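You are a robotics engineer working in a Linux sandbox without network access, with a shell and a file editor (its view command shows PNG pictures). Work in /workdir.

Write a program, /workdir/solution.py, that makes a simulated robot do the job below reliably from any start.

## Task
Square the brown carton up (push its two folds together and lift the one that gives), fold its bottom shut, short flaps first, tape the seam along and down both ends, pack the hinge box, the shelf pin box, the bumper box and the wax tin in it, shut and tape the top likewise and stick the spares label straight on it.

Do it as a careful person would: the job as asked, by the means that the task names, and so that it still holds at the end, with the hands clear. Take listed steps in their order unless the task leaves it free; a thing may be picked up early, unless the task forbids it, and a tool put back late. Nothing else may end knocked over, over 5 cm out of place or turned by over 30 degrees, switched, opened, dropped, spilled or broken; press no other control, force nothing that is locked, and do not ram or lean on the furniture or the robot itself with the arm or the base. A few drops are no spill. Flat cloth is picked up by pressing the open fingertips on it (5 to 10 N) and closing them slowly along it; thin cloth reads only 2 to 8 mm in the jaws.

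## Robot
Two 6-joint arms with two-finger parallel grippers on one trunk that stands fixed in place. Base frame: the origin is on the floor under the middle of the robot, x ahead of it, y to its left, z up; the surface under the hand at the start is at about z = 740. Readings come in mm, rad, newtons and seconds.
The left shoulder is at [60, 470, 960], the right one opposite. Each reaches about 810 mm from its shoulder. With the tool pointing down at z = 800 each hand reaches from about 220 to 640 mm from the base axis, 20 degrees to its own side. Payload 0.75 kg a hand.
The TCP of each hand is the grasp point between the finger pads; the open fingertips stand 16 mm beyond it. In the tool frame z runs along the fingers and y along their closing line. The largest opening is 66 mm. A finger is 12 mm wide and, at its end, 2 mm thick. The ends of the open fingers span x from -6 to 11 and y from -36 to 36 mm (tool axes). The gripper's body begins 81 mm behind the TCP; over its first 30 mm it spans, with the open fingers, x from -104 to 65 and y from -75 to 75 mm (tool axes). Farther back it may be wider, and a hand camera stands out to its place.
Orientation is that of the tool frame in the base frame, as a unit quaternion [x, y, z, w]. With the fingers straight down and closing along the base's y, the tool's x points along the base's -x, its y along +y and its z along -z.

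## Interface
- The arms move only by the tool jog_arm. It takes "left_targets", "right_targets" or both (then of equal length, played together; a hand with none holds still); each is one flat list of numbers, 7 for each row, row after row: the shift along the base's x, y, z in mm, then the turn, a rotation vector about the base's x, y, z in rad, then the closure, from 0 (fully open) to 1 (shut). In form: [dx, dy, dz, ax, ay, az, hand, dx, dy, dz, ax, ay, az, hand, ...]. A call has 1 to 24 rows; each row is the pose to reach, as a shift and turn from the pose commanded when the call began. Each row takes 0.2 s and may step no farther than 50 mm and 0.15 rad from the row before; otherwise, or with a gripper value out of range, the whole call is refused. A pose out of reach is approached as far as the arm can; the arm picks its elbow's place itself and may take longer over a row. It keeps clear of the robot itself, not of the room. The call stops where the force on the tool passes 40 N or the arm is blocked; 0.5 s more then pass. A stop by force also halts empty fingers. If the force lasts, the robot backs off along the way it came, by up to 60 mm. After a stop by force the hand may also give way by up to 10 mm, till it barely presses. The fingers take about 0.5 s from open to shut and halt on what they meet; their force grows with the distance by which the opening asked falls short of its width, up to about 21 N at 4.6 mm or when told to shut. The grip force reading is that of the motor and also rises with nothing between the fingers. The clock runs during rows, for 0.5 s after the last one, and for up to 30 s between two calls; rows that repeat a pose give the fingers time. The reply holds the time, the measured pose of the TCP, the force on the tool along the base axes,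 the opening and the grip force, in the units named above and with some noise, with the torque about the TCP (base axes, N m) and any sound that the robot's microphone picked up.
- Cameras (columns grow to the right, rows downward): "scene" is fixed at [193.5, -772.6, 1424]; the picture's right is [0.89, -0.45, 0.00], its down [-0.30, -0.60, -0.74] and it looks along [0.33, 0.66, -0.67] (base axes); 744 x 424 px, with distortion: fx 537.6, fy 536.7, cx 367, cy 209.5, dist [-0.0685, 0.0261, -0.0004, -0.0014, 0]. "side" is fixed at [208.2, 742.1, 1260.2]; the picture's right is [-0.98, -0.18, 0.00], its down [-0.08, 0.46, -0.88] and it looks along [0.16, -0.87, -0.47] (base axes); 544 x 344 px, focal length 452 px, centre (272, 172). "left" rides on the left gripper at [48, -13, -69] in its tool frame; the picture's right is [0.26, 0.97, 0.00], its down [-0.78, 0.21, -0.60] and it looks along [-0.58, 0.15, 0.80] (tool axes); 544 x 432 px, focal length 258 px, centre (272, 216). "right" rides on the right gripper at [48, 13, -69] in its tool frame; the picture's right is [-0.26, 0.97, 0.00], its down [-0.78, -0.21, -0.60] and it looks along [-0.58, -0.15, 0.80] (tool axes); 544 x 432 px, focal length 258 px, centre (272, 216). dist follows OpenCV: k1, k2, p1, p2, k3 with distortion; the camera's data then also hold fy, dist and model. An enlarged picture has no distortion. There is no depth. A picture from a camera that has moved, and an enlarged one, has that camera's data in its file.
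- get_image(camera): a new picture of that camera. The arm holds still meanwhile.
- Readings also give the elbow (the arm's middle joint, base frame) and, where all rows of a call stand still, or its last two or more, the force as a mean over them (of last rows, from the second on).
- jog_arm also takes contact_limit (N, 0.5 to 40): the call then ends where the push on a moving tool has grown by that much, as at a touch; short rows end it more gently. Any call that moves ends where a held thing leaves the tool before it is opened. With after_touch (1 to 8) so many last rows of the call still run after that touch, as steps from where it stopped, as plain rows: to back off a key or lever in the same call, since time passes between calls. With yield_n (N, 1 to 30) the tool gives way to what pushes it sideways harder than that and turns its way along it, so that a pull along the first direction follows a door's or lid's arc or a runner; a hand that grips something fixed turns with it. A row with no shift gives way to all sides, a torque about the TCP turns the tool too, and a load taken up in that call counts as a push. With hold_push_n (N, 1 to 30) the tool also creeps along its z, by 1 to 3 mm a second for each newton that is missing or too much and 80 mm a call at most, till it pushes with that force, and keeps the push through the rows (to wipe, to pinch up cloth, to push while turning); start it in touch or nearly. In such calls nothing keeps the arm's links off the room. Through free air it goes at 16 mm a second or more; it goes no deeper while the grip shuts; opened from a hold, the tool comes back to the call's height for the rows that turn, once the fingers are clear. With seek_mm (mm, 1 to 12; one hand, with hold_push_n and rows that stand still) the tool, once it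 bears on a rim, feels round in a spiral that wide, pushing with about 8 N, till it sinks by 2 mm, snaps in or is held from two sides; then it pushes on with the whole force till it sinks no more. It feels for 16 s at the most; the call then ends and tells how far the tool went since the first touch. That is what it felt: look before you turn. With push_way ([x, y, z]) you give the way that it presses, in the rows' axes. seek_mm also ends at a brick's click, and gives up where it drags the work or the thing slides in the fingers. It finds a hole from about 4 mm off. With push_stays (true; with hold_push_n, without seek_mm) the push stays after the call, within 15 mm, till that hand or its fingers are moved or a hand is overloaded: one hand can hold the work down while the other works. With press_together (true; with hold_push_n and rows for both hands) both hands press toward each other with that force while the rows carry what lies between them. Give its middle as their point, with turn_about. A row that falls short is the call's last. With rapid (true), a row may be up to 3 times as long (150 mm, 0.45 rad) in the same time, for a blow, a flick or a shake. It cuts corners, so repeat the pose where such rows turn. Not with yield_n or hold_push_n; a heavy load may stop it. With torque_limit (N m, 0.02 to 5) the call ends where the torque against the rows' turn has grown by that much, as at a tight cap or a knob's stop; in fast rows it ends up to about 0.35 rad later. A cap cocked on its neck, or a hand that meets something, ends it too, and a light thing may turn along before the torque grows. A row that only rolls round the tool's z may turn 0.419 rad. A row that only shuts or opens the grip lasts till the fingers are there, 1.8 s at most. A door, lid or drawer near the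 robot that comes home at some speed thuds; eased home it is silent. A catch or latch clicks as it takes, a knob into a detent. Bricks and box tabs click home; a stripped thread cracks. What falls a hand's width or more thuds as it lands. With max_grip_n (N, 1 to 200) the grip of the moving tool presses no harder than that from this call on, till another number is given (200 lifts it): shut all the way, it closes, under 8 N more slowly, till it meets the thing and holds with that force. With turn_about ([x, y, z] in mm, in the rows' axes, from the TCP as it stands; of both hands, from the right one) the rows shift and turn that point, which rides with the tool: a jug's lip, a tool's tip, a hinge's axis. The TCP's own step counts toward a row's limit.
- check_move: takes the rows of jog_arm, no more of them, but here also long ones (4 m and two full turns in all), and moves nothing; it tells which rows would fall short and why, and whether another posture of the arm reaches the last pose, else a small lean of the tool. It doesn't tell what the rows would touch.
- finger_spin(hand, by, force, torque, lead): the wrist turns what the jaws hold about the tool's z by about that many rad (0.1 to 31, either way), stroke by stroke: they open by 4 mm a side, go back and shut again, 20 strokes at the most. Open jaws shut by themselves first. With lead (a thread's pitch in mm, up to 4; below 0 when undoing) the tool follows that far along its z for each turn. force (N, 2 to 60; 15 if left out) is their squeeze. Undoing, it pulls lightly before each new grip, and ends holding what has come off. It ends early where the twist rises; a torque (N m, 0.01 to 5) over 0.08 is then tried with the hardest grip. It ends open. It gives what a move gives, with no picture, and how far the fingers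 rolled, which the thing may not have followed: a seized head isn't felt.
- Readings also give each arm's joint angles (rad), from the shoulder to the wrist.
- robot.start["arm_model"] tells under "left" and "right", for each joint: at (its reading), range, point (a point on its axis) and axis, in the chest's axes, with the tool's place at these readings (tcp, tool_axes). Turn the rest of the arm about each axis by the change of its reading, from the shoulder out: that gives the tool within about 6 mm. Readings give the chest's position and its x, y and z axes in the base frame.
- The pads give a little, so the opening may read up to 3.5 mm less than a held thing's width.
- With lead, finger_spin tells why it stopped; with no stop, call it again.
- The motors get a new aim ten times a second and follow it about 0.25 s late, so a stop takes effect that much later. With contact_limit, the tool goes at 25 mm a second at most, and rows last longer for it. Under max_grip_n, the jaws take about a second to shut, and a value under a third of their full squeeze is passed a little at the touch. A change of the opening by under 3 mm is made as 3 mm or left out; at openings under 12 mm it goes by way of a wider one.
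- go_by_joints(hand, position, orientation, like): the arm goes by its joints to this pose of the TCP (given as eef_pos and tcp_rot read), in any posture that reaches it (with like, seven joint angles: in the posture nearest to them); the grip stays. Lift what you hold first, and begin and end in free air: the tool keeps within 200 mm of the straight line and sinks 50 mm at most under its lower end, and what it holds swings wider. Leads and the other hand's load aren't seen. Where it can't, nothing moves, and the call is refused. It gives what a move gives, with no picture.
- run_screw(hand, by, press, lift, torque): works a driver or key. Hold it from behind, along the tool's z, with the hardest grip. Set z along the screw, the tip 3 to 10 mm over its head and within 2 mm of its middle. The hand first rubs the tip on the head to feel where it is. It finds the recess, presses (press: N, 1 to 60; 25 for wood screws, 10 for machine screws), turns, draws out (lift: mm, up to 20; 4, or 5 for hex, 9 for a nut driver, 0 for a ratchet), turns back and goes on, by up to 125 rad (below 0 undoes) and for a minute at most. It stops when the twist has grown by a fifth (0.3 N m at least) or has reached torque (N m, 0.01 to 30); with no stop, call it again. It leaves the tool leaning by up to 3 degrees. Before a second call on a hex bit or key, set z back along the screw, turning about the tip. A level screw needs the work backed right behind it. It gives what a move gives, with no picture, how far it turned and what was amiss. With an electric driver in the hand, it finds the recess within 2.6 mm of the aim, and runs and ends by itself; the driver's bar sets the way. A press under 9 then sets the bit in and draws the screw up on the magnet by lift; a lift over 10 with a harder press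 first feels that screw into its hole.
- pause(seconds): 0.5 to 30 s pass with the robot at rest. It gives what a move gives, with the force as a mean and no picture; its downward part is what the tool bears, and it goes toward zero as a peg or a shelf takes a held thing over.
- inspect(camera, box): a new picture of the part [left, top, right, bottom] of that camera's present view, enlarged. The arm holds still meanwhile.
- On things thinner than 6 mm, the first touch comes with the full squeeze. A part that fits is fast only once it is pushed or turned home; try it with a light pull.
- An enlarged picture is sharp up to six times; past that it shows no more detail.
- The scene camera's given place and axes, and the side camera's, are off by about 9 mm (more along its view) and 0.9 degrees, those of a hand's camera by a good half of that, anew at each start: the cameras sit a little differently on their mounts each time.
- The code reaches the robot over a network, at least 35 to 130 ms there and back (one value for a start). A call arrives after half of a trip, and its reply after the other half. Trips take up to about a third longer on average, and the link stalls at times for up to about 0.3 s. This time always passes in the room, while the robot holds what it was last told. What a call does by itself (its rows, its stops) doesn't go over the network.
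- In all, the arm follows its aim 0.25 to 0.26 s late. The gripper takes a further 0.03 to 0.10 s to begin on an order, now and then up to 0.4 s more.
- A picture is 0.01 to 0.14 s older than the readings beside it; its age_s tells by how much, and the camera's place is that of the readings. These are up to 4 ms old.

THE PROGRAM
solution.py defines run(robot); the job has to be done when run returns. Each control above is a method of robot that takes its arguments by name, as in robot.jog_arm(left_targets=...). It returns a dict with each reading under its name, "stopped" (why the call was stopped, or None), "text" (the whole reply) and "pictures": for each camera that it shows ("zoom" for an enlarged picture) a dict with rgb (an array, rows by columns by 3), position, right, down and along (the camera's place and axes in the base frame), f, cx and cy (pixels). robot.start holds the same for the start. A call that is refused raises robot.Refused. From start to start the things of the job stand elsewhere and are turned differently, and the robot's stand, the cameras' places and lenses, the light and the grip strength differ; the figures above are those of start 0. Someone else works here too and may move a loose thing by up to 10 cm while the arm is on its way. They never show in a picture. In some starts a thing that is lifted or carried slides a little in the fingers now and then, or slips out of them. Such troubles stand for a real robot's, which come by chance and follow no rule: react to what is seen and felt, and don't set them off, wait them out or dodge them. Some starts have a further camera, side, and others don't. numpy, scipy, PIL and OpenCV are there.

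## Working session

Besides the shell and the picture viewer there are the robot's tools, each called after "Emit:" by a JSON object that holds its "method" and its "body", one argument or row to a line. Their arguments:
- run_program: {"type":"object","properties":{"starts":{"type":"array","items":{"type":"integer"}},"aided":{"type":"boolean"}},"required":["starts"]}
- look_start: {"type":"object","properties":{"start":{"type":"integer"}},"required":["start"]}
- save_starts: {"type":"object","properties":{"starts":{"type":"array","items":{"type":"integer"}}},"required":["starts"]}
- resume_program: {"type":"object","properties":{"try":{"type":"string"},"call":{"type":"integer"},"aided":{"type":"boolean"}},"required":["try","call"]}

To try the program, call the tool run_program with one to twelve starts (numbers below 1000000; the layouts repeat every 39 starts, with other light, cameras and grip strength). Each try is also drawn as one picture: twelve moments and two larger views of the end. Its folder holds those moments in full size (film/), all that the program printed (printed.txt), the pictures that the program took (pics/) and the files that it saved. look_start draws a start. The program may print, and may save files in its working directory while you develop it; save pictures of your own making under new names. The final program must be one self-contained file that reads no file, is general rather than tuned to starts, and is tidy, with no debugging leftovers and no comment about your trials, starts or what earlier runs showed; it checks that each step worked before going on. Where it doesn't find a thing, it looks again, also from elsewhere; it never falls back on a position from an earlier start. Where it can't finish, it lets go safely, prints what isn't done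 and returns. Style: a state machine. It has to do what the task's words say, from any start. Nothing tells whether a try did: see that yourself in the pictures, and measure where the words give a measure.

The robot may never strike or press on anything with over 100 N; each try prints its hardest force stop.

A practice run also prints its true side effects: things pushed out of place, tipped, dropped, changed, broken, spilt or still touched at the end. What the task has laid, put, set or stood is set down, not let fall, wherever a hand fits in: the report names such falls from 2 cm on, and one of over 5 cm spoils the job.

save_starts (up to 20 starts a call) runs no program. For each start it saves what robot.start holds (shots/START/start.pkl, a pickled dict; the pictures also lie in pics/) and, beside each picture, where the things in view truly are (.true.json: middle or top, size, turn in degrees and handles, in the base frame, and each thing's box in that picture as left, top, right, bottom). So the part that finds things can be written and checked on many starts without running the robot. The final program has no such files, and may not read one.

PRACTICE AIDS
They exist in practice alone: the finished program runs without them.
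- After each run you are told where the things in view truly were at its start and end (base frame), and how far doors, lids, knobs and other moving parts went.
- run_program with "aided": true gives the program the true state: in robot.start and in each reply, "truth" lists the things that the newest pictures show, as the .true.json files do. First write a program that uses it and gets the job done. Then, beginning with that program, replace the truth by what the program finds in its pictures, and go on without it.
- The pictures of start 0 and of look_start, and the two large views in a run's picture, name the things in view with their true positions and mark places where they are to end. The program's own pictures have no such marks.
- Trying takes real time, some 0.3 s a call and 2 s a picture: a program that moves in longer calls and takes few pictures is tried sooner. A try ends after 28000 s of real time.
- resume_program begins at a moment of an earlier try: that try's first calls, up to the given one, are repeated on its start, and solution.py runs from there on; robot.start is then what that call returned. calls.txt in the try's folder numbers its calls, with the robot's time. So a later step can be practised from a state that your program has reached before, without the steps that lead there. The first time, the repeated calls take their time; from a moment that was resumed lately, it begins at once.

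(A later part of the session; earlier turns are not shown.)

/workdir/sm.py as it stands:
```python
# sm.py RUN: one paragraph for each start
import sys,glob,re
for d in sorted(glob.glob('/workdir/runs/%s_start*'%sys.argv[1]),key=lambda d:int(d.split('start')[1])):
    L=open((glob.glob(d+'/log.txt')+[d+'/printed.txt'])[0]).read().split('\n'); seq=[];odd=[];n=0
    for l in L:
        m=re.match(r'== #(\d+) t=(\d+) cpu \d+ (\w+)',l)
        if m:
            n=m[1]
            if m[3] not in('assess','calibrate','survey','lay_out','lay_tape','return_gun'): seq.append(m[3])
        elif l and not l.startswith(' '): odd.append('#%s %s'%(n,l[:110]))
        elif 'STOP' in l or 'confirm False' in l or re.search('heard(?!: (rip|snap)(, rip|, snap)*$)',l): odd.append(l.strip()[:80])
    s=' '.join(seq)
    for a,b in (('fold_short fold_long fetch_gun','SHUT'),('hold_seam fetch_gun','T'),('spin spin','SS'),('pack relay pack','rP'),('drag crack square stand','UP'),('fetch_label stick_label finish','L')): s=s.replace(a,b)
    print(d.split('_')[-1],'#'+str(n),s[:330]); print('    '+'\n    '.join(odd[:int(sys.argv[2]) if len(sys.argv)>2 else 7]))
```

Emit:
{"method": "run_program", "body": {
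  "starts": [40,42,44,45,47,49,50,51,52,56,69,72],
  "aided": true
}}

```text
start 40: the program ran to its end; ended at 1604 s after 862 calls; force stops 0; side effects: none; picture: runs/116_start40/film.png
truly, at the start (base frame, mm): brown carton middle [360.0, -198.0, 742.0], turned -90.0 degrees; hinge box middle [242.0, 10.0, 760.0], turned -20.0 degrees; brown carton inside top [315.0, -198.0, 828.0], turned -90.0 degrees; shelf pin box middle [314.0, 146.0, 755.0], turned 64.0 degrees; bumper box middle [390.0, 137.0, 752.0], turned -93.0 degrees; wax tin middle [407.0, 29.0, 757.0], turned -56.0 degrees; spares label middle [505.0, 42.0, 815.0], turned -90.0 degrees; brown carton back wall middle [360.0, -368.0, 752.0], turned to 178.0 degrees (shut 90.0, open 0.0); brown carton back bottom flap middle [266.0, -368.0, 752.0], turned to 0.0 degrees (shut 90.0, open 0.0); brown carton back top flap middle [454.0, -368.0, 752.0], turned to 0.0 degrees (shut 90.0, open 0.0); brown carton right wall middle [360.0, -403.0, 745.0], turned to 2.0 degrees (shut 90.0, open 0.0); brown carton left wall middle [360.0, -163.0, 749.0], turned to 2.0 degrees (shut 90.0, open 0.0); brown carton right bottom flap middle [270.0, -403.0, 745.0], turned to -0.0 degrees (shut 90.0, open 0.0); brown carton right top flap middle [450.0, -403.0, 745.0], turned to -0.0 degrees (shut 90.0, open 0.0); brown carton front bottom flap middle [266.0, -198.0, 742.0], turned to 0.0 degrees (shut 90.0, open 0.0); brown carton front top flap middle [454.0, -198.0, 742.0], turned to 0.0 degrees (shut 90.0, open 0.0)
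truly, at the end (base frame, mm): brown carton middle [433.0, -155.0, 792.0], turned -89.0 degrees; hinge box middle [332.0, -151.0, 763.0], turned -178.0 degrees; brown carton inside top [346.0, -158.0, 748.0], turned -89.0 degrees; shelf pin box middle [365.0, -149.0, 798.0], turned 2.0 degrees; bumper box middle [366.0, -153.0, 826.0], turned 0.0 degrees; wax tin middle [302.0, -151.0, 800.0], turned 120.0 degrees; spares label middle [302.0, -150.0, 845.0], turned 179.0 degrees; brown carton right top flap middle [350.0, -233.0, 837.0], turned to 93.0 degrees (shut 90.0, open 0.0); brown carton right wall middle [349.0, -276.0, 792.0], turned to 92.0 degrees (shut 90.0, open 0.0); red tape gun middle [375.0, -628.0, 769.0], turned 10.0 degrees; brown carton front top flap middle [390.0, -156.0, 843.0], turned to 90.2 degrees (shut 90.0, open 0.0); brown carton back top flap middle [303.0, -152.0, 843.0], turned to 90.3 degrees (shut 90.0, open 0.0); brown carton right bottom flap middle [350.0, -233.0, 745.0], turned to 89.7 degrees (shut 90.0, open 0.0)
truly, parts that move: brown carton back wall turns from 90 (shut) to 0 (open) degrees: 178 at the start, 45 to 178 on the way, 88 at the end; brown carton back bottom flap turns from 90 (shut) to 0 (open) degrees: 0 at the start, -2 to 90.4 on the way, 90 at the end; brown carton back top flap turns from 90 (shut) to 0 (open) degrees: 0 at the start, -79.7 to 90.4 on the way, 90.3 at the end; brown carton right wall turns from 90 (shut) to 0 (open) degrees: 2 at the start, 2 to 135 on the way, 92 at the end; brown carton left wall turns from 90 (shut) to 0 (open) degrees: 2 at the start, 2 to 135 on the way, 92 at the end; brown carton right bottom flap turns from 90 (shut) to 0 (open) degrees: -0 at the start, -0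 to 153 on the way, 89.7 at the end; brown carton right top flap turns from 90 (shut) to 0 (open) degrees: -0 at the start, -0 to 152.9 on the way, 93 at the end; brown carton front bottom flap turns from 90 (shut) to 0 (open) degrees: 0 at the start, 0 to 90.4 on the way, 90 at the end

start 42: the program ran to its end; ended at 1658 s after 891 calls; force stops 0; side effects: none; picture: runs/116_start42/film.png
truly, at the start (base frame, mm): brown carton middle [421.0, -256.0, 742.0], turned -76.0 degrees; hinge box middle [329.0, -60.0, 760.0], turned -24.0 degrees; brown carton inside top [378.0, -267.0, 828.0], turned -76.0 degrees; shelf pin box middle [424.0, 85.0, 755.0], turned -63.0 degrees; bumper box middle [295.0, 124.0, 752.0], turned 116.0 degrees; wax tin middle [443.0, -11.0, 757.0], turned -98.0 degrees; spares label middle [538.0, 77.0, 815.0], turned -98.0 degrees; brown carton front bottom flap middle [330.0, -279.0, 742.0], turned to 0.0 degrees (shut 90.0, open 0.0); brown carton left bottom flap middle [326.0, -244.0, 749.0], turned to 0.0 degrees (shut 90.0, open 0.0); brown carton back bottom flap middle [372.0, -444.0, 752.0], turned to 0.0 degrees (shut 90.0, open 0.0); brown carton left wall middle [413.0, -222.0, 749.0], turned to 2.0 degrees (shut 90.0, open 0.0); brown carton back wall middle [463.0, -421.0, 752.0], turned to 178.0 degrees (shut 90.0, open 0.0); brown carton right bottom flap middle [385.0, -477.0, 745.0], turned to -0.0 degrees (shut 90.0, open 0.0); brown carton left top flap middle [500.0, -200.0, 749.0], turned to 0.0 degrees (shut 90.0, open 0.0); brown carton front top flap middle [512.0, -233.0, 742.0], turned to 0.0 degrees (shut 90.0, open 0.0); brown carton back top flap middle [554.0, -397.0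, 752.0], turned to 0.0 degrees (shut 90.0, open 0.0)
truly, at the end (base frame, mm): brown carton middle [437.0, -156.0, 792.0], turned -88.0 degrees; hinge box middle [339.0, -154.0, 763.0], turned -180.0 degrees; brown carton inside top [350.0, -158.0, 748.0], turned -88.0 degrees; shelf pin box middle [371.0, -153.0, 798.0], turned 2.0 degrees; bumper box middle [372.0, -155.0, 826.0], turned -179.0 degrees; wax tin middle [308.0, -155.0, 800.0], turned 83.0 degrees; spares label middle [305.0, -154.0, 845.0], turned -178.0 degrees; brown carton right top flap middle [354.0, -234.0, 837.0], turned to 92.6 degrees (shut 90.0, open 0.0); brown carton right wall middle [353.0, -277.0, 792.0], turned to 92.0 degrees (shut 90.0, open 0.0); red tape gun middle [443.0, -619.0, 769.0], turned 2.0 degrees; brown carton front top flap middle [394.0, -157.0, 843.0], turned to 90.3 degrees (shut 90.0, open 0.0); brown carton back top flap middle [306.0, -153.0, 843.0], turned to 90.3 degrees (shut 90.0, open 0.0); brown carton right bottom flap middle [354.0, -234.0, 745.0], turned to 89.7 degrees (shut 90.0, open 0.0)
truly, parts that move: brown carton front bottom flap turns from 90 (shut) to 0 (open) degrees: 0 at the start, 0 to 90.4 on the way, 90 at the end; brown carton left bottom flap turns from 90 (shut) to 0 (open) degrees: 0 at the start, 0 to 153.6 on the way, 89.8 at the end; brown carton back bottom flap turns from 90 (shut) to 0 (open) degrees: 0 at the start, -1.2 to 90.4 on the way, 90 at the end; brown carton left wall turns from 90 (shut) to 0 (open) degrees: 2 at the start, 2 to 135 on the way, 92 at the end; brown carton back wall turns from 90 (shut) to 0 (open) degrees: 178 at the start, 45 to 178 on the way, 88 at the end; brown carton right bottom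 flap turns from 90 (shut) to 0 (open) degrees: -0 at the start, -0 to 153 on the way, 89.7 at the end; brown carton left top flap turns from 90 (shut) to 0 (open) degrees: 0 at the start, 0 to 150.7 on the way, 91.5 at the end; brown carton front top flap turns from 90 (shut) to 0 (open) degrees: 0 at the start, -78.6 to 90.3 on the way, 90.3 at the end

start 44: the program ran to its end; ended at 694 s after 362 calls; force stops 0; side effects: none; picture: runs/116_start44/film.png
truly, at the start (base frame, mm): brown carton middle [437.0, -189.0, 742.0], turned -88.0 degrees; hinge box middle [329.0, -8.0, 760.0], turned -10.0 degrees; brown carton inside top [392.0, -191.0, 828.0], turned -88.0 degrees; shelf pin box middle [312.0, 135.0, 755.0], turned 136.0 degrees; bumper box middle [504.0, 182.0, 752.0], turned -126.0 degrees; wax tin middle [436.0, -2.0, 757.0], turned -110.0 degrees; spares label middle [589.0, 20.0, 815.0], turned -72.0 degrees; brown carton back bottom flap middle [350.0, -362.0, 752.0], turned to 0.0 degrees (shut 90.0, open 0.0); brown carton back wall middle [443.0, -359.0, 752.0], turned to 178.0 degrees (shut 90.0, open 0.0); brown carton right bottom flap middle [355.0, -397.0, 745.0], turned to -0.0 degrees (shut 90.0, open 0.0); brown carton right wall middle [445.0, -394.0, 745.0], turned to 2.0 degrees (shut 90.0, open 0.0); brown carton front bottom flap middle [343.0, -192.0, 742.0], turned to 0.0 degrees (shut 90.0, open 0.0); brown carton back top flap middle [537.0, -355.0, 752.0], turned to 0.0 degrees (shut 90.0, open 0.0); brown carton left bottom flap middle [346.0, -157.0, 749.0], turned to 0.0 degrees (shut 90.0, open 0.0); brown carton left wall middle [435.0, -154.0, 749.0], turned to 2.0 degrees (shut 90.0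, open 0.0); brown carton right top flap middle [535.0, -390.0, 745.0], turned to -0.0 degrees (shut 90.0, open 0.0)
truly, at the end (base frame, mm): brown carton middle [260.0, -157.0, 792.0], turned 93.0 degrees; hinge box middle [352.0, 216.0, 760.0], turned -1.0 degrees; brown carton inside top [347.0, -152.0, 748.0], turned 93.0 degrees; shelf pin box middle [312.0, 135.0, 755.0], turned 136.0 degrees; bumper box middle [504.0, 182.0, 752.0], turned -126.0 degrees; wax tin middle [425.0, 140.0, 757.0], turned -110.0 degrees; spares label middle [589.0, 20.0, 815.0], turned -72.0 degrees; brown carton left top flap middle [354.0, -276.0, 882.0], turned to 0.0 degrees (shut 90.0, open 0.0); brown carton left wall middle [354.0, -276.0, 792.0], turned to 91.7 degrees (shut 90.0, open 0.0); red tape gun middle [480.0, -591.0, 769.0], turned 9.0 degrees; brown carton back top flap middle [466.0, -151.0, 872.0], turned to -48.2 degrees (shut 90.0, open 0.0); brown carton front top flap middle [228.0, -159.0, 872.0], turned to -47.6 degrees (shut 90.0, open 0.0); brown carton left bottom flap middle [353.0, -233.0, 746.0], turned to 90.0 degrees (shut 90.0, open 0.0)
truly, parts that move: brown carton back bottom flap turns from 90 (shut) to 0 (open) degrees: 0 at the start, -2.4 to 90.4 on the way, 90.3 at the end; brown carton back wall turns from 90 (shut) to 0 (open) degrees: 178 at the start, 45 to 178 on the way, 88.3 at the end; brown carton right bottom flap turns from 90 (shut) to 0 (open) degrees: -0 at the start, -0 to 151.5 on the way, 90 at the end; brown carton right wall turns from 90 (shut) to 0 (open) degrees: 2 at the start, 2 to 135 on the way, 91.7 at the end; brown carton front bottom flap turns from 90 (shut) to 0 (open) degrees: 0 at the start,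 0 to 90.4 on the way, 90.2 at the end; brown carton back top flap turns from 90 (shut) to 0 (open) degrees: 0 at the start, -82.5 to 1.4 on the way, -48.2 at the end; brown carton left bottom flap turns from 90 (shut) to 0 (open) degrees: 0 at the start, 0 to 151.8 on the way, 90 at the end; brown carton left wall turns from 90 (shut) to 0 (open) degrees: 2 at the start, 2 to 135 on the way, 91.7 at the end

start 45: the program ran to its end; ended at 1205 s after 640 calls; force stops 0; side effects: spares bumpers was dropped, not set down; bumper box was let fall 22 cm into its place; picture: runs/116_start45/film.png
truly, at the start (base frame, mm): brown carton middle [400.0, -147.0, 742.0], turned -103.0 degrees; hinge box middle [345.0, 222.0, 760.0], turned 137.0 degrees; brown carton inside top [356.0, -137.0, 828.0], turned -103.0 degrees; shelf pin box middle [314.0, 57.0, 755.0], turned 118.0 degrees; bumper box middle [475.0, 213.0, 752.0], turned -5.0 degrees; wax tin middle [445.0, 51.0, 757.0], turned -3.0 degrees; spares label middle [596.0, 48.0, 815.0], turned -61.0 degrees; brown carton left bottom flap middle [320.0, -93.0, 749.0], turned to 0.0 degrees (shut 90.0, open 0.0); brown carton left wall middle [408.0, -113.0, 749.0], turned to 2.0 degrees (shut 90.0, open 0.0); brown carton back wall middle [362.0, -313.0, 752.0], turned to 178.0 degrees (shut 90.0, open 0.0); brown carton front bottom flap middle [308.0, -126.0, 742.0], turned to 0.0 degrees (shut 90.0, open 0.0); brown carton back bottom flap middle [270.0, -292.0, 752.0], turned to 0.0 degrees (shut 90.0, open 0.0); brown carton right wall middle [354.0, -347.0, 745.0], turned to 2.0 degrees (shut 90.0, open 0.0); brown carton back top flap middle [453.0, -334.0, 752.0], turned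 to 0.0 degrees (shut 90.0, open 0.0); label feeder middle [619.0, 60.0, 777.0], turned -61.0 degrees; brown carton front top flap middle [491.0, -168.0, 742.0], turned to 0.0 degrees (shut 90.0, open 0.0)
truly, at the end (base frame, mm): brown carton middle [266.0, -156.0, 792.0], turned 95.0 degrees; hinge box middle [369.0, -155.0, 764.0], turned -175.0 degrees; brown carton inside top [353.0, -149.0, 748.0], turned 95.0 degrees; shelf pin box middle [326.0, -155.0, 799.0], turned 3.0 degrees; bumper box middle [307.0, 9.0, 752.0], turned 0.0 degrees; wax tin middle [399.0, -151.0, 801.0], turned 4.0 degrees; spares label middle [596.0, 48.0, 815.0], turned -61.0 degrees; brown carton left top flap middle [364.0, -273.0, 882.0], turned to -0.0 degrees (shut 90.0, open 0.0); brown carton left wall middle [364.0, -273.0, 792.0], turned to 91.8 degrees (shut 90.0, open 0.0); red tape gun middle [500.0, -553.0, 769.0], turned 5.0 degrees; brown carton back top flap middle [472.0, -143.0, 871.0], turned to -48.9 degrees (shut 90.0, open 0.0); brown carton front top flap middle [233.0, -159.0, 870.0], turned to -51.8 degrees (shut 90.0, open 0.0); brown carton left bottom flap middle [362.0, -230.0, 746.0], turned to 89.9 degrees (shut 90.0, open 0.0); packing tape roll middle [410.0, -743.0, 764.0], turned 90.0 degrees
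truly, parts that move: brown carton left bottom flap turns from 90 (shut) to 0 (open) degrees: 0 at the start, 0 to 152.6 on the way, 89.9 at the end; brown carton left wall turns from 90 (shut) to 0 (open) degrees: 2 at the start, 2 to 135 on the way, 91.8 at the end; brown carton back wall turns from 90 (shut) to 0 (open) degrees: 178 at the start, 45 to 178 on the way, 88.2 at the end; brown carton front bottom flap turns from 90 (shut) to 0 (open) degrees: 0 at the start, 0 to 90.4 on the way, 90.2 at the end; brown carton back bottom flap turns from 90 (shut) to 0 (open) degrees: 0 at the start, -2.4 to 90.4 on the way, 90.1 at the end; brown carton right wall turns from 90 (shut) to 0 (open) degrees: 2 at the start, 2 to 135 on the way, 91.8 at the end; brown carton back top flap turns from 90 (shut) to 0 (open) degrees: 0 at the start, -83.2 to 1.3 on the way, -48.9 at the end; brown carton front top flap turns from 90 (shut) to 0 (open) degrees: 0 at the start, -87.9 to 0.3 on the way, -51.8 at the end

start 47: the program ran to its end; ended at 1538 s after 826 calls; force stops 0; side effects: none; picture: runs/116_start47/film.png
truly, at the start (base frame, mm): brown carton middle [553.0, -231.0, 742.0], turned -113.0 degrees; hinge box middle [398.0, -48.0, 760.0], turned 176.0 degrees; brown carton inside top [512.0, -213.0, 828.0], turned -113.0 degrees; shelf pin box middle [375.0, 139.0, 755.0], turned -36.0 degrees; bumper box middle [507.0, 23.0, 752.0], turned -101.0 degrees; wax tin middle [485.0, 138.0, 757.0], turned -115.0 degrees; spares label middle [614.0, 63.0, 815.0], turned -92.0 degrees; brown carton back bottom flap middle [399.0, -350.0, 752.0], turned to 0.0 degrees (shut 90.0, open 0.0); brown carton back wall middle [485.0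, -387.0, 752.0], turned to 178.0 degrees (shut 90.0, open 0.0); brown carton right bottom flap middle [389.0, -384.0, 745.0], turned to -0.0 degrees (shut 90.0, open 0.0); brown carton right wall middle [471.0, -420.0, 745.0], turned to 2.0 degrees (shut 90.0, open 0.0); brown carton front bottom flap middle [467.0, -194.0, 742.0], turned to 0.0 degrees (shut 90.0, open 0.0); brown carton left bottom flap middle [484.0, -163.0, 749.0], turned to 0.0 degrees (shut 90.0, open 0.0); brown carton back top flap middle [571.0, -424.0, 752.0], turned to 0.0 degrees (shut 90.0, open 0.0); brown carton left wall middle [567.0, -199.0, 749.0], turned to 2.0 degrees (shut 90.0, open 0.0); brown carton right top flap middle [554.0, -455.0, 745.0], turned to -0.0 degrees (shut 90.0, open 0.0)
truly, at the end (base frame, mm): brown carton middle [462.0, -160.0, 792.0], turned -89.0 degrees; hinge box middle [363.0, -158.0, 763.0], turned -1.0 degrees; brown carton inside top [375.0, -162.0, 748.0], turned -89.0 degrees; shelf pin box middle [400.0, -157.0, 798.0], turned 1.0 degrees; bumper box middle [395.0, -157.0, 826.0], turned 0.0 degrees; wax tin middle [332.0, -157.0, 800.0], turned 63.0 degrees; spares label middle [333.0, -154.0, 845.0], turned -179.0 degrees; brown carton right top flap middle [378.0, -237.0, 837.0], turned to 92.7 degrees (shut 90.0, open 0.0); brown carton right wall middle [378.0, -280.0, 792.0], turned to 92.0 degrees (shut 90.0, open 0.0); red tape gun middle [461.0, -638.0, 769.0], turned 5.0 degrees; brown carton front top flap middle [419.0, -161.0, 843.0], turned to 90.3 degrees (shut 90.0, open 0.0); brown carton back top flap middle [331.0, -156.0, 843.0], turned to 90.3 degrees (shut 90.0, open 0.0); brown carton right bottom flap middle [378.0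, -237.0, 745.0], turned to 89.7 degrees (shut 90.0, open 0.0)
truly, parts that move: brown carton back bottom flap turns from 90 (shut) to 0 (open) degrees: 0 at the start, -2.4 to 90.4 on the way, 90 at the end; brown carton back wall turns from 90 (shut) to 0 (open) degrees: 178 at the start, 45 to 178 on the way, 88 at the end; brown carton right bottom flap turns from 90 (shut) to 0 (open) degrees: -0 at the start, -0.1 to 151.5 on the way, 89.7 at the end; brown carton right wall turns from 90 (shut) to 0 (open) degrees: 2 at the start, 2 to 135 on the way, 92 at the end; brown carton front bottom flap turns from 90 (shut) to 0 (open) degrees: 0 at the start, 0 to 90.3 on the way, 90 at the end; brown carton left bottom flap turns from 90 (shut) to 0 (open) degrees: 0 at the start, 0 to 153 on the way, 89.7 at the end; brown carton back top flap turns from 90 (shut) to 0 (open) degrees: 0 at the start, -82.6 to 90.4 on the way, 90.3 at the end; brown carton left wall turns from 90 (shut) to 0 (open) degrees: 2 at the start, 2 to 135 on the way, 92 at the end

start 49: the program ran to its end; ended at 1040 s after 576 calls; force stops 1, the hardest at 40 N; side effects: spares bumpers is still touched; picture: runs/116_start49/film.png
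truly, at the start (base frame, mm): brown carton middle [431.0, -185.0, 742.0], turned -89.0 degrees; hinge box middle [499.0, 276.0, 760.0], turned 163.0 degrees; brown carton inside top [386.0, -186.0, 828.0], turned -89.0 degrees; shelf pin box middle [463.0, 4.0, 755.0], turned 120.0 degrees; bumper box middle [390.0, 119.0, 752.0], turned 35.0 degrees; wax tin middle [290.0, 21.0, 757.0], turned -2.0 degrees; spares label middle [597.0, 65.0, 815.0], turned -87.0 degrees; brown carton left bottom flap middle [341.0, -152.0, 749.0], turned to 0.0 degrees (shut 90.0, open 0.0); brown carton front bottom flap middle [337.0, -187.0, 742.0], turned to 0.0 degrees (shut 90.0, open 0.0); brown carton left wall middle [430.0, -150.0, 749.0], turned to 2.0 degrees (shut 90.0, open 0.0); brown carton back bottom flap middle [340.0, -357.0, 752.0], turned to 0.0 degrees (shut 90.0, open 0.0); brown carton back wall middle [434.0, -355.0, 752.0], turned to 178.0 degrees (shut 90.0, open 0.0); brown carton left top flap middle [520.0, -148.0, 749.0], turned to 0.0 degrees (shut 90.0, open 0.0); brown carton right bottom flap middle [345.0, -392.0, 745.0], turned to -0.0 degrees (shut 90.0, open 0.0); brown carton front top flap middle [525.0, -184.0, 742.0], turned to 0.0 degrees (shut 90.0, open 0.0); brown carton right wall middle [435.0, -390.0, 745.0], turned to 2.0 degrees (shut 90.0, open 0.0)
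truly, at the end (base frame, mm): brown carton middle [264.0, -154.0, 792.0], turned 94.0 degrees; hinge box middle [362.0, -153.0, 764.0], turned -178.0 degrees; brown carton inside top [351.0, -148.0, 748.0], turned 94.0 degrees; shelf pin box middle [340.0, -149.0, 815.0], turned 1.0 degrees; bumper box middle [302.0, 0.0, 994.0], turned 1.0 degrees; wax tin middle [398.0, -151.0, 801.0], turned -64.0 degrees; spares label middle [597.0, 65.0, 815.0], turned -87.0 degrees; brown carton right top flap middle [344.0, -29.0, 882.0], turned to -1.2 degrees (shut 90.0, open 0.0); brown carton right wall middle [344.0, -30.0, 792.0], turned to 92.0 degrees (shut 90.0, open 0.0); brown carton front top flap middle [232.0, -156.0, 872.0], turned to -48.5 degrees (shut 90.0, open 0.0); brown carton back top flap middle [470.0, -147.0, 872.0], turned to -47.8 degrees (shut 90.0, open 0.0); brown carton right bottom flap middle [345.0, -73.0, 746.0], turned to 89.8 degrees (shut 90.0, open 0.0); brown carton back wall middle [438.0, -149.0, 792.0], turned to 88.0 degrees (shut 90.0, open 0.0); brown carton front bottom flap middle [307.0, -151.0, 742.0], turned to 90.1 degrees (shut 90.0, open 0.0); brown carton left top flap middle [359.0, -273.0, 882.0], turned to 0.0 degrees (shut 90.0, open 0.0); brown carton back bottom flap middle [395.0, -152.0, 742.0], turned to 90.1 degrees (shut 90.0, open 0.0)
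truly, parts that move: brown carton left bottom flap turns from 90 (shut) to 0 (open) degrees: 0 at the start, 0 to 152.4 on the way, 89.9 at the end; brown carton front bottom flap turns from 90 (shut) to 0 (open) degrees: 0 at the start, 0 to 90.3 on the way, 90.1 at the end; brown carton left wall turns from 90 (shut) to 0 (open) degrees: 2 at the start, 2 to 135 on the way, 92 at the end; brown carton back bottom flap turns from 90 (shut) to 0 (open) degrees: 0 at the start, -2.4 to 90.3 on the way, 90.1 at the end; brown carton back wall turns from 90 (shut) to 0 (open) degrees: 178 at the start, 45 to 178 on the way, 88 at the end; brown carton left top flap turns from 90 (shut) to 0 (open) degrees: 0 at the start, 0 to 0 on the way, 0 at the end; brown carton right bottom flap turns from 90 (shut) to 0 (open) degrees: -0 at the start, -0 to 152.6 on the way, 89.8 at the end; brown carton front top flap turns from 90 (shut) to 0 (open) degrees: 0 at the start, -83.3 to 0.3 on the way, -48.5 at the end

start 50: the program ran to its end; ended at 1331 s after 700 calls; force stops 0; side effects: none; picture: runs/116_start50/film.png
truly, at the start (base frame, mm): brown carton middle [326.0, -64.0, 742.0], turned -87.0 degrees; hinge box middle [404.0, 132.0, 760.0], turned 45.0 degrees; brown carton inside top [282.0, -66.0, 828.0], turned -87.0 degrees; shelf pin box middle [295.0, 187.0, 755.0], turned -178.0 degrees; bumper box middle [318.0, 398.0, 752.0], turned -156.0 degrees; wax tin middle [397.0, 272.0, 757.0], turned -55.0 degrees; spares label middle [599.0, 153.0, 815.0], turned -52.0 degrees; brown carton left wall middle [324.0, -29.0, 749.0], turned to 2.0 degrees (shut 90.0, open 0.0); brown carton left top flap middle [414.0, -24.0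, 749.0], turned to 0.0 degrees (shut 90.0, open 0.0); brown carton front top flap middle [420.0, -59.0, 742.0], turned to 0.0 degrees (shut 90.0, open 0.0); brown carton back wall middle [336.0, -233.0, 752.0], turned to 178.0 degrees (shut 90.0, open 0.0); brown carton left bottom flap middle [235.0, -34.0, 749.0], turned to 0.0 degrees (shut 90.0, open 0.0); brown carton front bottom flap middle [233.0, -69.0, 742.0], turned to 0.0 degrees (shut 90.0, open 0.0); brown carton back top flap middle [430.0, -228.0, 752.0], turned to 0.0 degrees (shut 90.0, open 0.0); brown carton back bottom flap middle [242.0, -239.0, 752.0], turned to 0.0 degrees (shut 90.0, open 0.0); brown carton right wall middle [338.0, -269.0, 745.0], turned to 2.0 degrees (shut 90.0, open 0.0)
truly, at the end (base frame, mm): brown carton middle [455.0, -149.0, 792.0], turned -87.0 degrees; hinge box middle [360.0, -150.0, 763.0], turned 180.0 degrees; brown carton inside top [368.0, -152.0, 748.0], turned -87.0 degrees; shelf pin box middle [394.0, -149.0, 798.0], turned 1.0 degrees; bumper box middle [389.0, -149.0, 828.0], turned 1.0 degrees; wax tin middle [327.0, -149.0, 801.0], turned 125.0 degrees; spares label middle [321.0, -145.0, 846.0], turned -180.0 degrees; brown carton right top flap middle [373.0, -228.0, 837.0], turned to 92.7 degrees (shut 90.0, open 0.0); red tape gun middle [498.0, -411.0, 769.0], turned -5.0 degrees; brown carton right wall middle [373.0, -272.0, 792.0], turned to 91.7 degrees (shut 90.0, open 0.0); packing tape roll middle [410.0, -643.0, 764.0], turned 90.0 degrees; brown carton front top flap middle [412.0, -151.0, 843.0], turned to 89.9 degrees (shut 90.0, open 0.0); brown carton back top flap middle [324.0, -149.0, 843.0], turned to 89.5 degrees (shut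 90.0, open 0.0); brown carton right bottom flap middle [373.0, -228.0, 745.0], turned to 89.7 degrees (shut 90.0, open 0.0)
truly, parts that move: brown carton left wall turns from 90 (shut) to 0 (open) degrees: 2 at the start, 2 to 135 on the way, 91.7 at the end; brown carton left top flap turns from 90 (shut) to 0 (open) degrees: 0 at the start, 0 to 150.2 on the way, 91.2 at the end; brown carton front top flap turns from 90 (shut) to 0 (open) degrees: 0 at the start, -83.8 to 90.3 on the way, 89.9 at the end; brown carton back wall turns from 90 (shut) to 0 (open) degrees: 178 at the start, 45 to 178 on the way, 88.3 at the end; brown carton left bottom flap turns from 90 (shut) to 0 (open) degrees: 0 at the start, 0 to 153 on the way, 89.7 at the end; brown carton front bottom flap turns from 90 (shut) to 0 (open) degrees: 0 at the start, 0 to 90.4 on the way, 90 at the end; brown carton back top flap turns from 90 (shut) to 0 (open) degrees: 0 at the start, -81.6 to 89.7 on the way, 89.5 at the end; brown carton back bottom flap turns from 90 (shut) to 0 (open) degrees: 0 at the start, -2.1 to 90.4 on the way, 90 at the end

start 51: the program ran to its end; ended at 1378 s after 718 calls; force stops 0; side effects: none; picture: runs/116_start51/film.png
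truly, at the start (base frame, mm): brown carton middle [460.0, -98.0, 742.0], turned -90.0 degrees; hinge box middle [332.0, 81.0, 760.0], turned -42.0 degrees; brown carton inside top [415.0, -98.0, 828.0], turned -90.0 degrees; shelf pin box middle [522.0, 83.0, 755.0], turned 177.0 degrees; bumper box middle [494.0, 214.0, 752.0], turned -110.0 degrees; wax tin middle [324.0, 286.0, 757.0], turned 89.0 degrees; spares label middle [605.0, 142.0, 815.0], turned -90.0 degrees; brown carton left bottom flap middle [370.0, -63.0, 749.0], turned to 0.0 degrees (shut 90.0, open 0.0); brown carton front bottom flap middle [366.0, -98.0, 742.0], turned to 0.0 degrees (shut 90.0, open 0.0); brown carton left wall middle [460.0, -63.0, 749.0], turned to 2.0 degrees (shut 90.0, open 0.0); brown carton back bottom flap middle [366.0, -268.0, 752.0], turned to 0.0 degrees (shut 90.0, open 0.0); brown carton back wall middle [460.0, -268.0, 752.0], turned to 178.0 degrees (shut 90.0, open 0.0); brown carton right bottom flap middle [370.0, -303.0, 745.0], turned to -0.0 degrees (shut 90.0, open 0.0); brown carton left top flap middle [550.0, -63.0, 749.0], turned to 0.0 degrees (shut 90.0, open 0.0); brown carton front top flap middle [554.0, -98.0, 742.0], turned to 0.0 degrees (shut 90.0, open 0.0); label feeder middle [631.0, 142.0, 777.0], turned -90.0 degrees
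truly, at the end (base frame, mm): brown carton middle [465.0, -157.0, 792.0], turned -88.0 degrees; hinge box middle [369.0, -155.0, 763.0], turned 0.0 degrees; brown carton inside top [378.0, -159.0, 748.0], turned -88.0 degrees; shelf pin box middle [399.0, -156.0, 798.0], turned 180.0 degrees; bumper box middle [391.0, -158.0, 828.0], turned 0.0 degrees; wax tin middle [332.0, -158.0, 801.0], turned -91.0 degrees; spares label middle [336.0, -152.0, 846.0], turned -178.0 degrees; brown carton right top flap middle [381.0, -235.0, 837.0], turned to 92.6 degrees (shut 90.0, open 0.0); red tape gun middle [476.0, -530.0, 769.0], turned 10.0 degrees; brown carton right wall middle [381.0, -278.0, 792.0], turned to 92.0 degrees (shut 90.0, open 0.0); brown carton front top flap middle [421.0, -158.0, 843.0], turned to 90.1 degrees (shut 90.0, open 0.0); packing tape roll middle [460.0, -693.0, 764.0], turned 90.0 degrees; brown carton back top flap middle [334.0, -154.0, 844.0], turned to 89.3 degrees (shut 90.0, open 0.0); brown carton right bottom flap middle [381.0, -235.0, 745.0], turned to 89.7 degrees (shut 90.0, open 0.0)
truly, parts that move: brown carton left bottom flap turns from 90 (shut) to 0 (open) degrees: 0 at the start, 0 to 152.8 on the way, 89.7 at the end; brown carton front bottom flap turns from 90 (shut) to 0 (open) degrees: 0 at the start, 0 to 90.3 on the way, 90 at the end; brown carton left wall turns from 90 (shut) to 0 (open) degrees: 2 at the start, 2 to 135 on the way, 92 at the end; brown carton back bottom flap turns from 90 (shut) to 0 (open) degrees: 0 at the start, -0.5 to 90.4 on the way, 90 at the end; brown carton back wall turns from 90 (shut) to 0 (open) degrees: 178 at the start, 45 to 178 on the way, 88 at the end; brown carton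 right bottom flap turns from 90 (shut) to 0 (open) degrees: -0 at the start, -0 to 152.7 on the way, 89.7 at the end; brown carton left top flap turns from 90 (shut) to 0 (open) degrees: 0 at the start, 0 to 151 on the way, 91.8 at the end; brown carton front top flap turns from 90 (shut) to 0 (open) degrees: 0 at the start, -82.5 to 90.3 on the way, 90.1 at the end

start 52: the program ran to its end; ended at 1086 s after 566 calls; force stops 0; side effects: spares bumpers was dropped, not set down; bumper box was let fall 17 cm into its place; picture: runs/116_start52/film.png
truly, at the start (base frame, mm): brown carton middle [390.0, -40.0, 742.0], turned -102.0 degrees; hinge box middle [465.0, 161.0, 760.0], turned -52.0 degrees; brown carton inside top [347.0, -31.0, 828.0], turned -102.0 degrees; shelf pin box middle [318.0, 239.0, 755.0], turned -144.0 degrees; bumper box middle [490.0, 306.0, 752.0], turned 113.0 degrees; wax tin middle [594.0, 19.0, 757.0], turned -2.0 degrees; spares label middle [586.0, 192.0, 815.0], turned -96.0 degrees; brown carton back wall middle [355.0, -206.0, 752.0], turned to 178.0 degrees (shut 90.0, open 0.0); brown carton back bottom flap middle [263.0, -187.0, 752.0], turned to 0.0 degrees (shut 90.0, open 0.0); brown carton front bottom flap middle [298.0, -21.0, 742.0], turned to 0.0 degrees (shut 90.0, open 0.0); brown carton left wall middle [397.0, -6.0, 749.0], turned to 2.0 degrees (shut 90.0, open 0.0); brown carton left bottom flap middle [310.0, 13.0, 749.0], turned to 0.0 degrees (shut 90.0, open 0.0); brown carton right wall middle [347.0, -241.0, 745.0], turned to 2.0 degrees (shut 90.0, open 0.0); brown carton right bottom flap middle [259.0, -222.0, 745.0], turned to -0.0 degrees (shut 90.0, open 0.0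); brown carton back top flap middle [447.0, -226.0, 752.0], turned to 0.0 degrees (shut 90.0, open 0.0); brown carton front top flap middle [482.0, -60.0, 742.0], turned to 0.0 degrees (shut 90.0, open 0.0)
truly, at the end (base frame, mm): brown carton middle [259.0, -149.0, 792.0], turned 91.0 degrees; hinge box middle [359.0, -153.0, 764.0], turned 180.0 degrees; brown carton inside top [346.0, -147.0, 748.0], turned 91.0 degrees; shelf pin box middle [321.0, -156.0, 799.0], turned -179.0 degrees; bumper box middle [311.0, 54.0, 752.0], turned 36.0 degrees; wax tin middle [387.0, -152.0, 801.0], turned 0.0 degrees; spares label middle [586.0, 192.0, 815.0], turned -96.0 degrees; brown carton left top flap middle [348.0, -272.0, 882.0], turned to 0.0 degrees (shut 90.0, open 0.0); red tape gun middle [476.0, -420.0, 769.0], turned 23.0 degrees; brown carton left wall middle [348.0, -272.0, 792.0], turned to 92.0 degrees (shut 90.0, open 0.0); packing tape roll middle [410.0, -643.0, 764.0], turned 90.0 degrees; brown carton back top flap middle [464.0, -151.0, 872.0], turned to -47.5 degrees (shut 90.0, open 0.0); brown carton front top flap middle [226.0, -149.0, 871.0], turned to -48.9 degrees (shut 90.0, open 0.0); brown carton left bottom flap middle [349.0, -229.0, 746.0], turned to 89.9 degrees (shut 90.0, open 0.0); marker pen middle [590.0, -647.0, 747.0], turned -20.0 degrees
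truly, parts that move: brown carton back wall turns from 90 (shut) to 0 (open) degrees: 178 at the start, 45 to 178 on the way, 88 at the end; brown carton back bottom flap turns from 90 (shut) to 0 (open) degrees: 0 at the start, -2.3 to 90.4 on the way, 90.2 at the end; brown carton front bottom flap turns from 90 (shut) to 0 (open) degrees: 0 at the start, -0.9 to 90.3 on the way, 90.2 at the end; brown carton left wall turns from 90 (shut) to 0 (open) degrees: 2 at the start, 2 to 135 on the way, 92 at the end; brown carton left bottom flap turns from 90 (shut) to 0 (open) degrees: 0 at the start, 0 to 152.6 on the way, 89.9 at the end; brown carton right wall turns from 90 (shut) to 0 (open) degrees: 2 at the start, 2 to 135 on the way, 92 at the end; brown carton right bottom flap turns from 90 (shut) to 0 (open) degrees: -0 at the start, -0 to 152.6 on the way, 89.9 at the end; brown carton back top flap turns from 90 (shut) to 0 (open) degrees: 0 at the start, -81.5 to 0.9 on the way, -47.5 at the end

start 56: the program ran to its end; ended at 1671 s after 893 calls; force stops 0; side effects: none; picture: runs/116_start56/film.png
truly, at the start (base frame, mm): brown carton middle [423.0, -142.0, 742.0], turned -113.0 degrees; hinge box middle [375.0, 111.0, 760.0], turned 97.0 degrees; brown carton inside top [382.0, -124.0, 828.0], turned -113.0 degrees; shelf pin box middle [288.0, 243.0, 755.0], turned 89.0 degrees; bumper box middle [384.0, 278.0, 752.0], turned 110.0 degrees; wax tin middle [497.0, 197.0, 757.0], turned -62.0 degrees; spares label middle [609.0, 106.0, 815.0], turned -63.0 degrees; brown carton left wall middle [436.0, -109.0, 749.0], turned to 2.0 degrees (shut 90.0, open 0.0); brown carton left bottom flap middle [354.0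, -74.0, 749.0], turned to 0.0 degrees (shut 90.0, open 0.0); brown carton front bottom flap middle [336.0, -105.0, 742.0], turned to 0.0 degrees (shut 90.0, open 0.0); brown carton left top flap middle [519.0, -144.0, 749.0], turned to 0.0 degrees (shut 90.0, open 0.0); brown carton front top flap middle [509.0, -178.0, 742.0], turned to 0.0 degrees (shut 90.0, open 0.0); brown carton back wall middle [356.0, -298.0, 752.0], turned to 178.0 degrees (shut 90.0, open 0.0); brown carton back bottom flap middle [270.0, -261.0, 752.0], turned to 0.0 degrees (shut 90.0, open 0.0); brown carton back top flap middle [443.0, -335.0, 752.0], turned to 0.0 degrees (shut 90.0, open 0.0); brown carton right wall middle [342.0, -330.0, 745.0], turned to 2.0 degrees (shut 90.0, open 0.0)
truly, at the end (base frame, mm): brown carton middle [439.0, -158.0, 792.0], turned -89.0 degrees; hinge box middle [341.0, -154.0, 763.0], turned 180.0 degrees; brown carton inside top [352.0, -159.0, 748.0], turned -89.0 degrees; shelf pin box middle [379.0, -152.0, 798.0], turned -180.0 degrees; bumper box middle [361.0, -155.0, 829.0], turned 179.0 degrees; wax tin middle [315.0, -152.0, 800.0], turned 118.0 degrees; spares label middle [305.0, -151.0, 846.0], turned 178.0 degrees; red tape gun middle [460.0, -503.0, 769.0], turned 4.0 degrees; brown carton right top flap middle [354.0, -235.0, 837.0], turned to 92.6 degrees (shut 90.0, open 0.0); brown carton right wall middle [354.0, -279.0, 792.0], turned to 91.5 degrees (shut 90.0, open 0.0); brown carton front top flap middle [395.0, -158.0, 843.0], turned to 89.5 degrees (shut 90.0, open 0.0); packing tape roll middle [410.0, -693.0, 764.0], turned 90.0 degrees; brown carton back top flap middle [308.0, -155.0, 844.0], turned to 89.2 degrees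 (shut 90.0, open 0.0)
truly, parts that move: brown carton left wall turns from 90 (shut) to 0 (open) degrees: 2 at the start, 2 to 135 on the way, 91.5 at the end; brown carton left bottom flap turns from 90 (shut) to 0 (open) degrees: 0 at the start, 0 to 149.5 on the way, 89.7 at the end; brown carton front bottom flap turns from 90 (shut) to 0 (open) degrees: 0 at the start, 0 to 90.3 on the way, 90 at the end; brown carton left top flap turns from 90 (shut) to 0 (open) degrees: 0 at the start, 0 to 152.4 on the way, 92.6 at the end; brown carton front top flap turns from 90 (shut) to 0 (open) degrees: 0 at the start, -85.1 to 90.3 on the way, 89.5 at the end; brown carton back wall turns from 90 (shut) to 0 (open) degrees: 178 at the start, 45 to 178 on the way, 88.5 at the end; brown carton back bottom flap turns from 90 (shut) to 0 (open) degrees: 0 at the start, -2.4 to 90.3 on the way, 90 at the end; brown carton back top flap turns from 90 (shut) to 0 (open) degrees: 0 at the start, -82.7 to 89.8 on the way, 89.2 at the end

start 69: the program ran to its end; ended at 1582 s after 844 calls; force stops 0; side effects: none; picture: runs/116_start69/film.png
truly, at the start (base frame, mm): brown carton middle [418.0, -248.0, 742.0], turned -99.0 degrees; hinge box middle [365.0, -68.0, 760.0], turned -2.0 degrees; brown carton inside top [373.0, -242.0, 828.0], turned -99.0 degrees; shelf pin box middle [334.0, 159.0, 755.0], turned 46.0 degrees; bumper box middle [347.0, 38.0, 752.0], turned 162.0 degrees; wax tin middle [532.0, 140.0, 757.0], turned 112.0 degrees; spares label middle [558.0, -11.0, 815.0], turned -77.0 degrees; brown carton back wall middle [392.0, -416.0, 752.0], turned to 178.0 degrees (shut 90.0, open 0.0); brown carton back top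 flap middle [485.0, -430.0, 752.0], turned to 0.0 degrees (shut 90.0, open 0.0); brown carton right wall middle [387.0, -451.0, 745.0], turned to 2.0 degrees (shut 90.0, open 0.0); brown carton back bottom flap middle [300.0, -402.0, 752.0], turned to 0.0 degrees (shut 90.0, open 0.0); label feeder middle [584.0, -6.0, 777.0], turned -77.0 degrees; brown carton right top flap middle [476.0, -464.0, 745.0], turned to -0.0 degrees (shut 90.0, open 0.0); brown carton right bottom flap middle [298.0, -438.0, 745.0], turned to -0.0 degrees (shut 90.0, open 0.0); brown carton left wall middle [423.0, -214.0, 749.0], turned to 2.0 degrees (shut 90.0, open 0.0); brown carton front top flap middle [510.0, -262.0, 742.0], turned to 0.0 degrees (shut 90.0, open 0.0)
truly, at the end (base frame, mm): brown carton middle [346.0, -71.0, 793.0], turned 1.0 degrees; hinge box middle [343.0, -169.0, 764.0], turned -91.0 degrees; brown carton inside top [347.0, -158.0, 748.0], turned 1.0 degrees; shelf pin box middle [341.0, -137.0, 799.0], turned -90.0 degrees; bumper box middle [345.0, -140.0, 828.0], turned -91.0 degrees; wax tin middle [340.0, -200.0, 801.0], turned 26.0 degrees; spares label middle [352.0, -116.0, 845.0], turned -94.0 degrees; brown carton back top flap middle [342.0, -202.0, 844.0], turned to 89.2 degrees (shut 90.0, open 0.0); brown carton back wall middle [343.0, -245.0, 792.0], turned to 88.0 degrees (shut 90.0, open 0.0); red tape gun middle [502.0, -625.0, 769.0], turned 24.0 degrees; brown carton right top flap middle [423.0, -155.0, 838.0], turned to 92.2 degrees (shut 90.0, open 0.0); brown carton left top flap middle [265.0, -161.0, 837.0], turned to 92.7 degrees (shut 90.0, open 0.0)
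truly, parts that move: brown carton back wall turns from 90 (shut) to 0 (open) degrees: 178 at the start, 45 to 178 on the way, 88 at the end; brown carton back top flap turns from 90 (shut) to 0 (open) degrees: 0 at the start, -79.9 to 89.6 on the way, 89.2 at the end; brown carton right wall turns from 90 (shut) to 0 (open) degrees: 2 at the start, 2 to 135 on the way, 92 at the end; brown carton back bottom flap turns from 90 (shut) to 0 (open) degrees: 0 at the start, -2.1 to 90.4 on the way, 89.9 at the end; brown carton right top flap turns from 90 (shut) to 0 (open) degrees: -0 at the start, -0 to 152 on the way, 92.2 at the end; brown carton right bottom flap turns from 90 (shut) to 0 (open) degrees: -0 at the start, -0 to 153 on the way, 89.7 at the end; brown carton left wall turns from 90 (shut) to 0 (open) degrees: 2 at the start, 2 to 135 on the way, 92 at the end; brown carton front top flap turns from 90 (shut) to 0 (open) degrees: 0 at the start, -80.2 to 90.3 on the way, 89.9 at the end

start 72: the program ran to its end; ended at 1436 s after 778 calls; force stops 0; side effects: none; picture: runs/116_start72/film.png
truly, at the start (base frame, mm): brown carton middle [422.0, -280.0, 742.0], turned -82.0 degrees; hinge box middle [323.0, -25.0, 760.0], turned -139.0 degrees; brown carton inside top [378.0, -286.0, 828.0], turned -82.0 degrees; shelf pin box middle [293.0, 129.0, 755.0], turned 107.0 degrees; bumper box middle [479.0, 72.0, 752.0], turned 16.0 degrees; wax tin middle [499.0, -71.0, 757.0], turned -89.0 degrees; spares label middle [619.0, -53.0, 815.0], turned -78.0 degrees; brown carton back bottom flap middle [353.0, -462.0, 752.0], turned to 0.0 degrees (shut 90.0, open 0.0); brown carton front bottom flap middle [329.0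, -293.0, 742.0], turned to 0.0 degrees (shut 90.0, open 0.0); brown carton left bottom flap middle [328.0, -258.0, 749.0], turned to 0.0 degrees (shut 90.0, open 0.0); brown carton back wall middle [446.0, -448.0, 752.0], turned to 178.0 degrees (shut 90.0, open 0.0); brown carton right bottom flap middle [362.0, -496.0, 745.0], turned to -0.0 degrees (shut 90.0, open 0.0); brown carton left wall middle [417.0, -245.0, 749.0], turned to 2.0 degrees (shut 90.0, open 0.0); brown carton right wall middle [451.0, -483.0, 745.0], turned to 2.0 degrees (shut 90.0, open 0.0); brown carton back top flap middle [539.0, -435.0, 752.0], turned to 0.0 degrees (shut 90.0, open 0.0); brown carton front top flap middle [515.0, -267.0, 742.0], turned to 0.0 degrees (shut 90.0, open 0.0)
truly, at the end (base frame, mm): brown carton middle [332.0, -242.0, 792.0], turned -180.0 degrees; hinge box middle [338.0, -144.0, 763.0], turned -90.0 degrees; brown carton inside top [331.0, -155.0, 748.0], turned -180.0 degrees; shelf pin box middle [339.0, -181.0, 798.0], turned 90.0 degrees; bumper box middle [336.0, -178.0, 826.0], turned 89.0 degrees; wax tin middle [338.0, -114.0, 800.0], turned 0.0 degrees; spares label middle [353.0, -115.0, 845.0], turned -97.0 degrees; brown carton front top flap middle [331.0, -199.0, 843.0], turned to 90.2 degrees (shut 90.0, open 0.0); red tape gun middle [478.0, -672.0, 769.0], turned -12.0 degrees; brown carton left top flap middle [413.0, -153.0, 838.0], turned to 92.1 degrees (shut 90.0, open 0.0); brown carton right top flap middle [255.0, -158.0, 839.0], turned to 90.3 degrees (shut 90.0, open 0.0)
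truly, parts that move: brown carton back bottom flap turns from 90 (shut) to 0 (open) degrees: 0 at the start, -2.4 to 90.3 on the way, 90 at the end; brown carton front bottom flap turns from 90 (shut) to 0 (open) degrees: 0 at the start, 0 to 90.3 on the way, 90 at the end; brown carton left bottom flap turns from 90 (shut) to 0 (open) degrees: 0 at the start, 0 to 151.2 on the way, 89.7 at the end; brown carton back wall turns from 90 (shut) to 0 (open) degrees: 178 at the start, 45 to 178 on the way, 88 at the end; brown carton right bottom flap turns from 90 (shut) to 0 (open) degrees: -0 at the start, -0 to 152.1 on the way, 89.7 at the end; brown carton left wall turns from 90 (shut) to 0 (open) degrees: 2 at the start, 2 to 135 on the way, 92 at the end; brown carton right wall turns from 90 (shut) to 0 (open) degrees: 2 at the start, 2 to 135 on the way, 92 at the end; brown carton back top flap turns from 90 (shut) to 0 (open) degrees: 0 at the start, -81.2 to 90.3 on the way, 90.3 at the end
```

```bash
cd /workdir; sed -i "s/('fold_short fold_long fetch_gun','SHUT'),('hold_seam fetch_gun','T')/('fold_short fold_long check_seam fetch_gun','SHUT'),('hold_seam check_seam fetch_gun','T')/" sm.py; python3 sm.py 116 9 | cut -c1-330
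```

```text
start40 #857 clear recover seek clear recover clear clear clear UP SHUT T recover seek fetch_gun shift T SS T roll stand flare rP rP pack rP SHUT SS shift T L
    #59 STOP stopped in row 5 (left hand): the held thing left the tool; the command
    #47 clear: stopped in row 5 (left hand): the held thing left the tool; the commanded pose is now the measured one
    #70 confirm False wax [338, 69, 0] err [ 2.6 -1.8] 0
    #65 clear: the wax tin has been moved
    #280 STOP stopped in row 8 (right hand): the held thing left the tool; the comma
    #275 lay_tape: stopped in row 8 (right hand): the held thing left the tool; the commanded pose is now the measured 
    #857 The carton is packed, taped and labelled; the label is 3 degrees off the seam.
    #857 END failures {'clear': 2, 'lay_tape': 1}
start42 #886 clear clear clear clear clear UP SHUT SS shift T recover seek fetch_gun roll stand flare pack relay recover seek rP rP rP rP SHUT SS shift T T L
    #328 STOP stopped in row 4 (right hand): the held thing left the tool; the comma
    #324 return_gun: stopped in row 4 (right hand): the held thing left the tool; the commanded pose is now the measure
    #416 STOP stopped in row 6 (left hand): the held thing left the tool; the comman
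    #404 relay: stopped in row 6 (left hand): the held thing left the tool; the commanded pose is now the measured one
    #886 The carton is packed, taped and labelled; the label is 0 degrees off the seam.
    #886 END failures {'return_gun': 1, 'relay': 1, 'hold_seam': 1}
start44 #361 clear clear clear UP SHUT SS shift T roll stand flare pack relay recover pack relay recover pack relay recover pack relay recover pack relay recover pack relay
    #346 relay: the hinge box cannot be brought within reach
    #349 relay: the hinge box cannot be brought within reach
    #352 relay: the hinge box cannot be brought within reach
    #355 relay: the hinge box cannot be brought within reach
    #358 relay: the hinge box cannot be brought within reach
    #361 relay: the hinge box cannot be brought within reach
    #361 Not done: packing the hinge box, packing the wax tin, packing the shelf pin box, packing the bumper box, shutt
    #361 END failures {'relay': 6}
start45 #639 clear clear clear drag crack recover clear UP SHUT SS T roll stand flare flare pack relay relay recover pack relay recover flare pack relay recover pack relay recover flare pack relay recover rP rP rP rP recover put_back recover put_back recover seek pack relay
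    #85 crack: the carton does not open
    #398 relay: the hinge box cannot be brought within reach
    #403 relay: the hinge box cannot be brought within reach
    #415 relay: the hinge box cannot be brought within reach
    #418 relay: the hinge box cannot be brought within reach
    #430 relay: the hinge box cannot be brought within reach
    #591 pack: the carton is not as it should be
    #613 put_back: an arm did not get to its posture
    #631 heard: thud
start47 #821 clear clear clear clear UP SHUT SS shift T T roll stand flare rP rP rP rP SHUT SS shift T L
    #821 The carton is packed, taped and labelled; the label is 1 degrees off the seam.
    #821 END failures {'hold_seam': 1}
start49 #568 clear clear clear clear UP SHUT SS T roll stand flare rP pack rP rP recover put_back recover put_back recover put_back recover put_back recover put_back recover put_back
    #525 STOP stopped in row 4 (right hand): the force on the tool passed its limit 
    #501 pack: stopped in row 4 (right hand): the force on the tool passed its limit at 40 N (the readings are from aft
    #529 put_back: an arm did not get to its posture
    #538 put_back: an arm did not get to its posture
    #547 put_back: an arm did not get to its posture
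    #556 put_back: an arm did not get to its posture
    #563 put_back: an arm did not get to its posture
    #568 put_back: an arm did not get to its posture
    #568 put_back: an arm did not get to its posture
start50 #695 clear clear UP SHUT SS shift T roll stand flare rP rP rP rP SHUT SS shift shift T shift L
    #695 The carton is packed, taped and labelled; the label is 2 degrees off the seam.
    #695 END failures {}
start51 #713 clear clear clear UP SHUT SS shift T roll stand flare rP rP rP rP SHUT SS shift T L
    #713 The carton is packed, taped and labelled; the label is 0 degrees off the seam.
    #713 END failures {}
start52 #564 clear clear UP SHUT SS T roll stand flare rP pack relay recover rP rP recover pack relay recover pack rP recover put_back recover recover recover recover recover
    #375 confirm False wax [602, 18, 0] err [ 8.1 -1.5] 0
    #368 relay: the wax tin has been moved
    #454 confirm False shelf [376, 53, -1] err [2.6 0.1] 0
    #447 pack: the shelf pin box has been moved
    #460 relay: the left arm cannot reach [313.  54. 884.]
    #532 pack: the carton is not as it should be
    #562 heard: thud
    #564 confirm False bumper [313, 53, 36] err [ 1.8 -1.1] 0
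    #564 assess: the left arm finds no free way
start56 #888 clear clear drag crack recover clear UP SHUT SS T roll stand flare pack relay recover rP rP rP rP recover seek SHUT T SS shift T L
    #108 crack: the carton does not open
    #433 confirm False hinge [315, 127, 87] err [-3.  -0.8] -0
    #428 relay: the hinge box has been moved
    #595 pack: the bumper box is not on the stack
    #888 The carton is packed, taped and labelled; the label is 2 degrees off the seam.
    #888 END failures {'crack': 1, 'relay': 1, 'pack': 1}
start69 #840 clear clear clear drag recover clear UP SHUT SS T roll stand flare rP pack relay recover seek rP rP rP SHUT SS shift T SS shift fetch_label spin L
    #85 drag: the right arm finds no free way
    #426 STOP stopped in row 6 (left hand): the held thing left the tool; the comman
    #412 relay: stopped in row 6 (left hand): the held thing left the tool; the commanded pose is now the measured one
    #840 The carton is packed, taped and labelled; the label is 5 degrees off the seam.
    #840 END failures {'drag': 1, 'relay': 1}
start72 #773 clear clear clear clear UP SHUT SS T roll stand flare rP rP rP rP SHUT SS shift T fetch_label spin L
    #773 The carton is packed, taped and labelled; the label is 6 degrees off the seam.
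    #773 END failures {}
```

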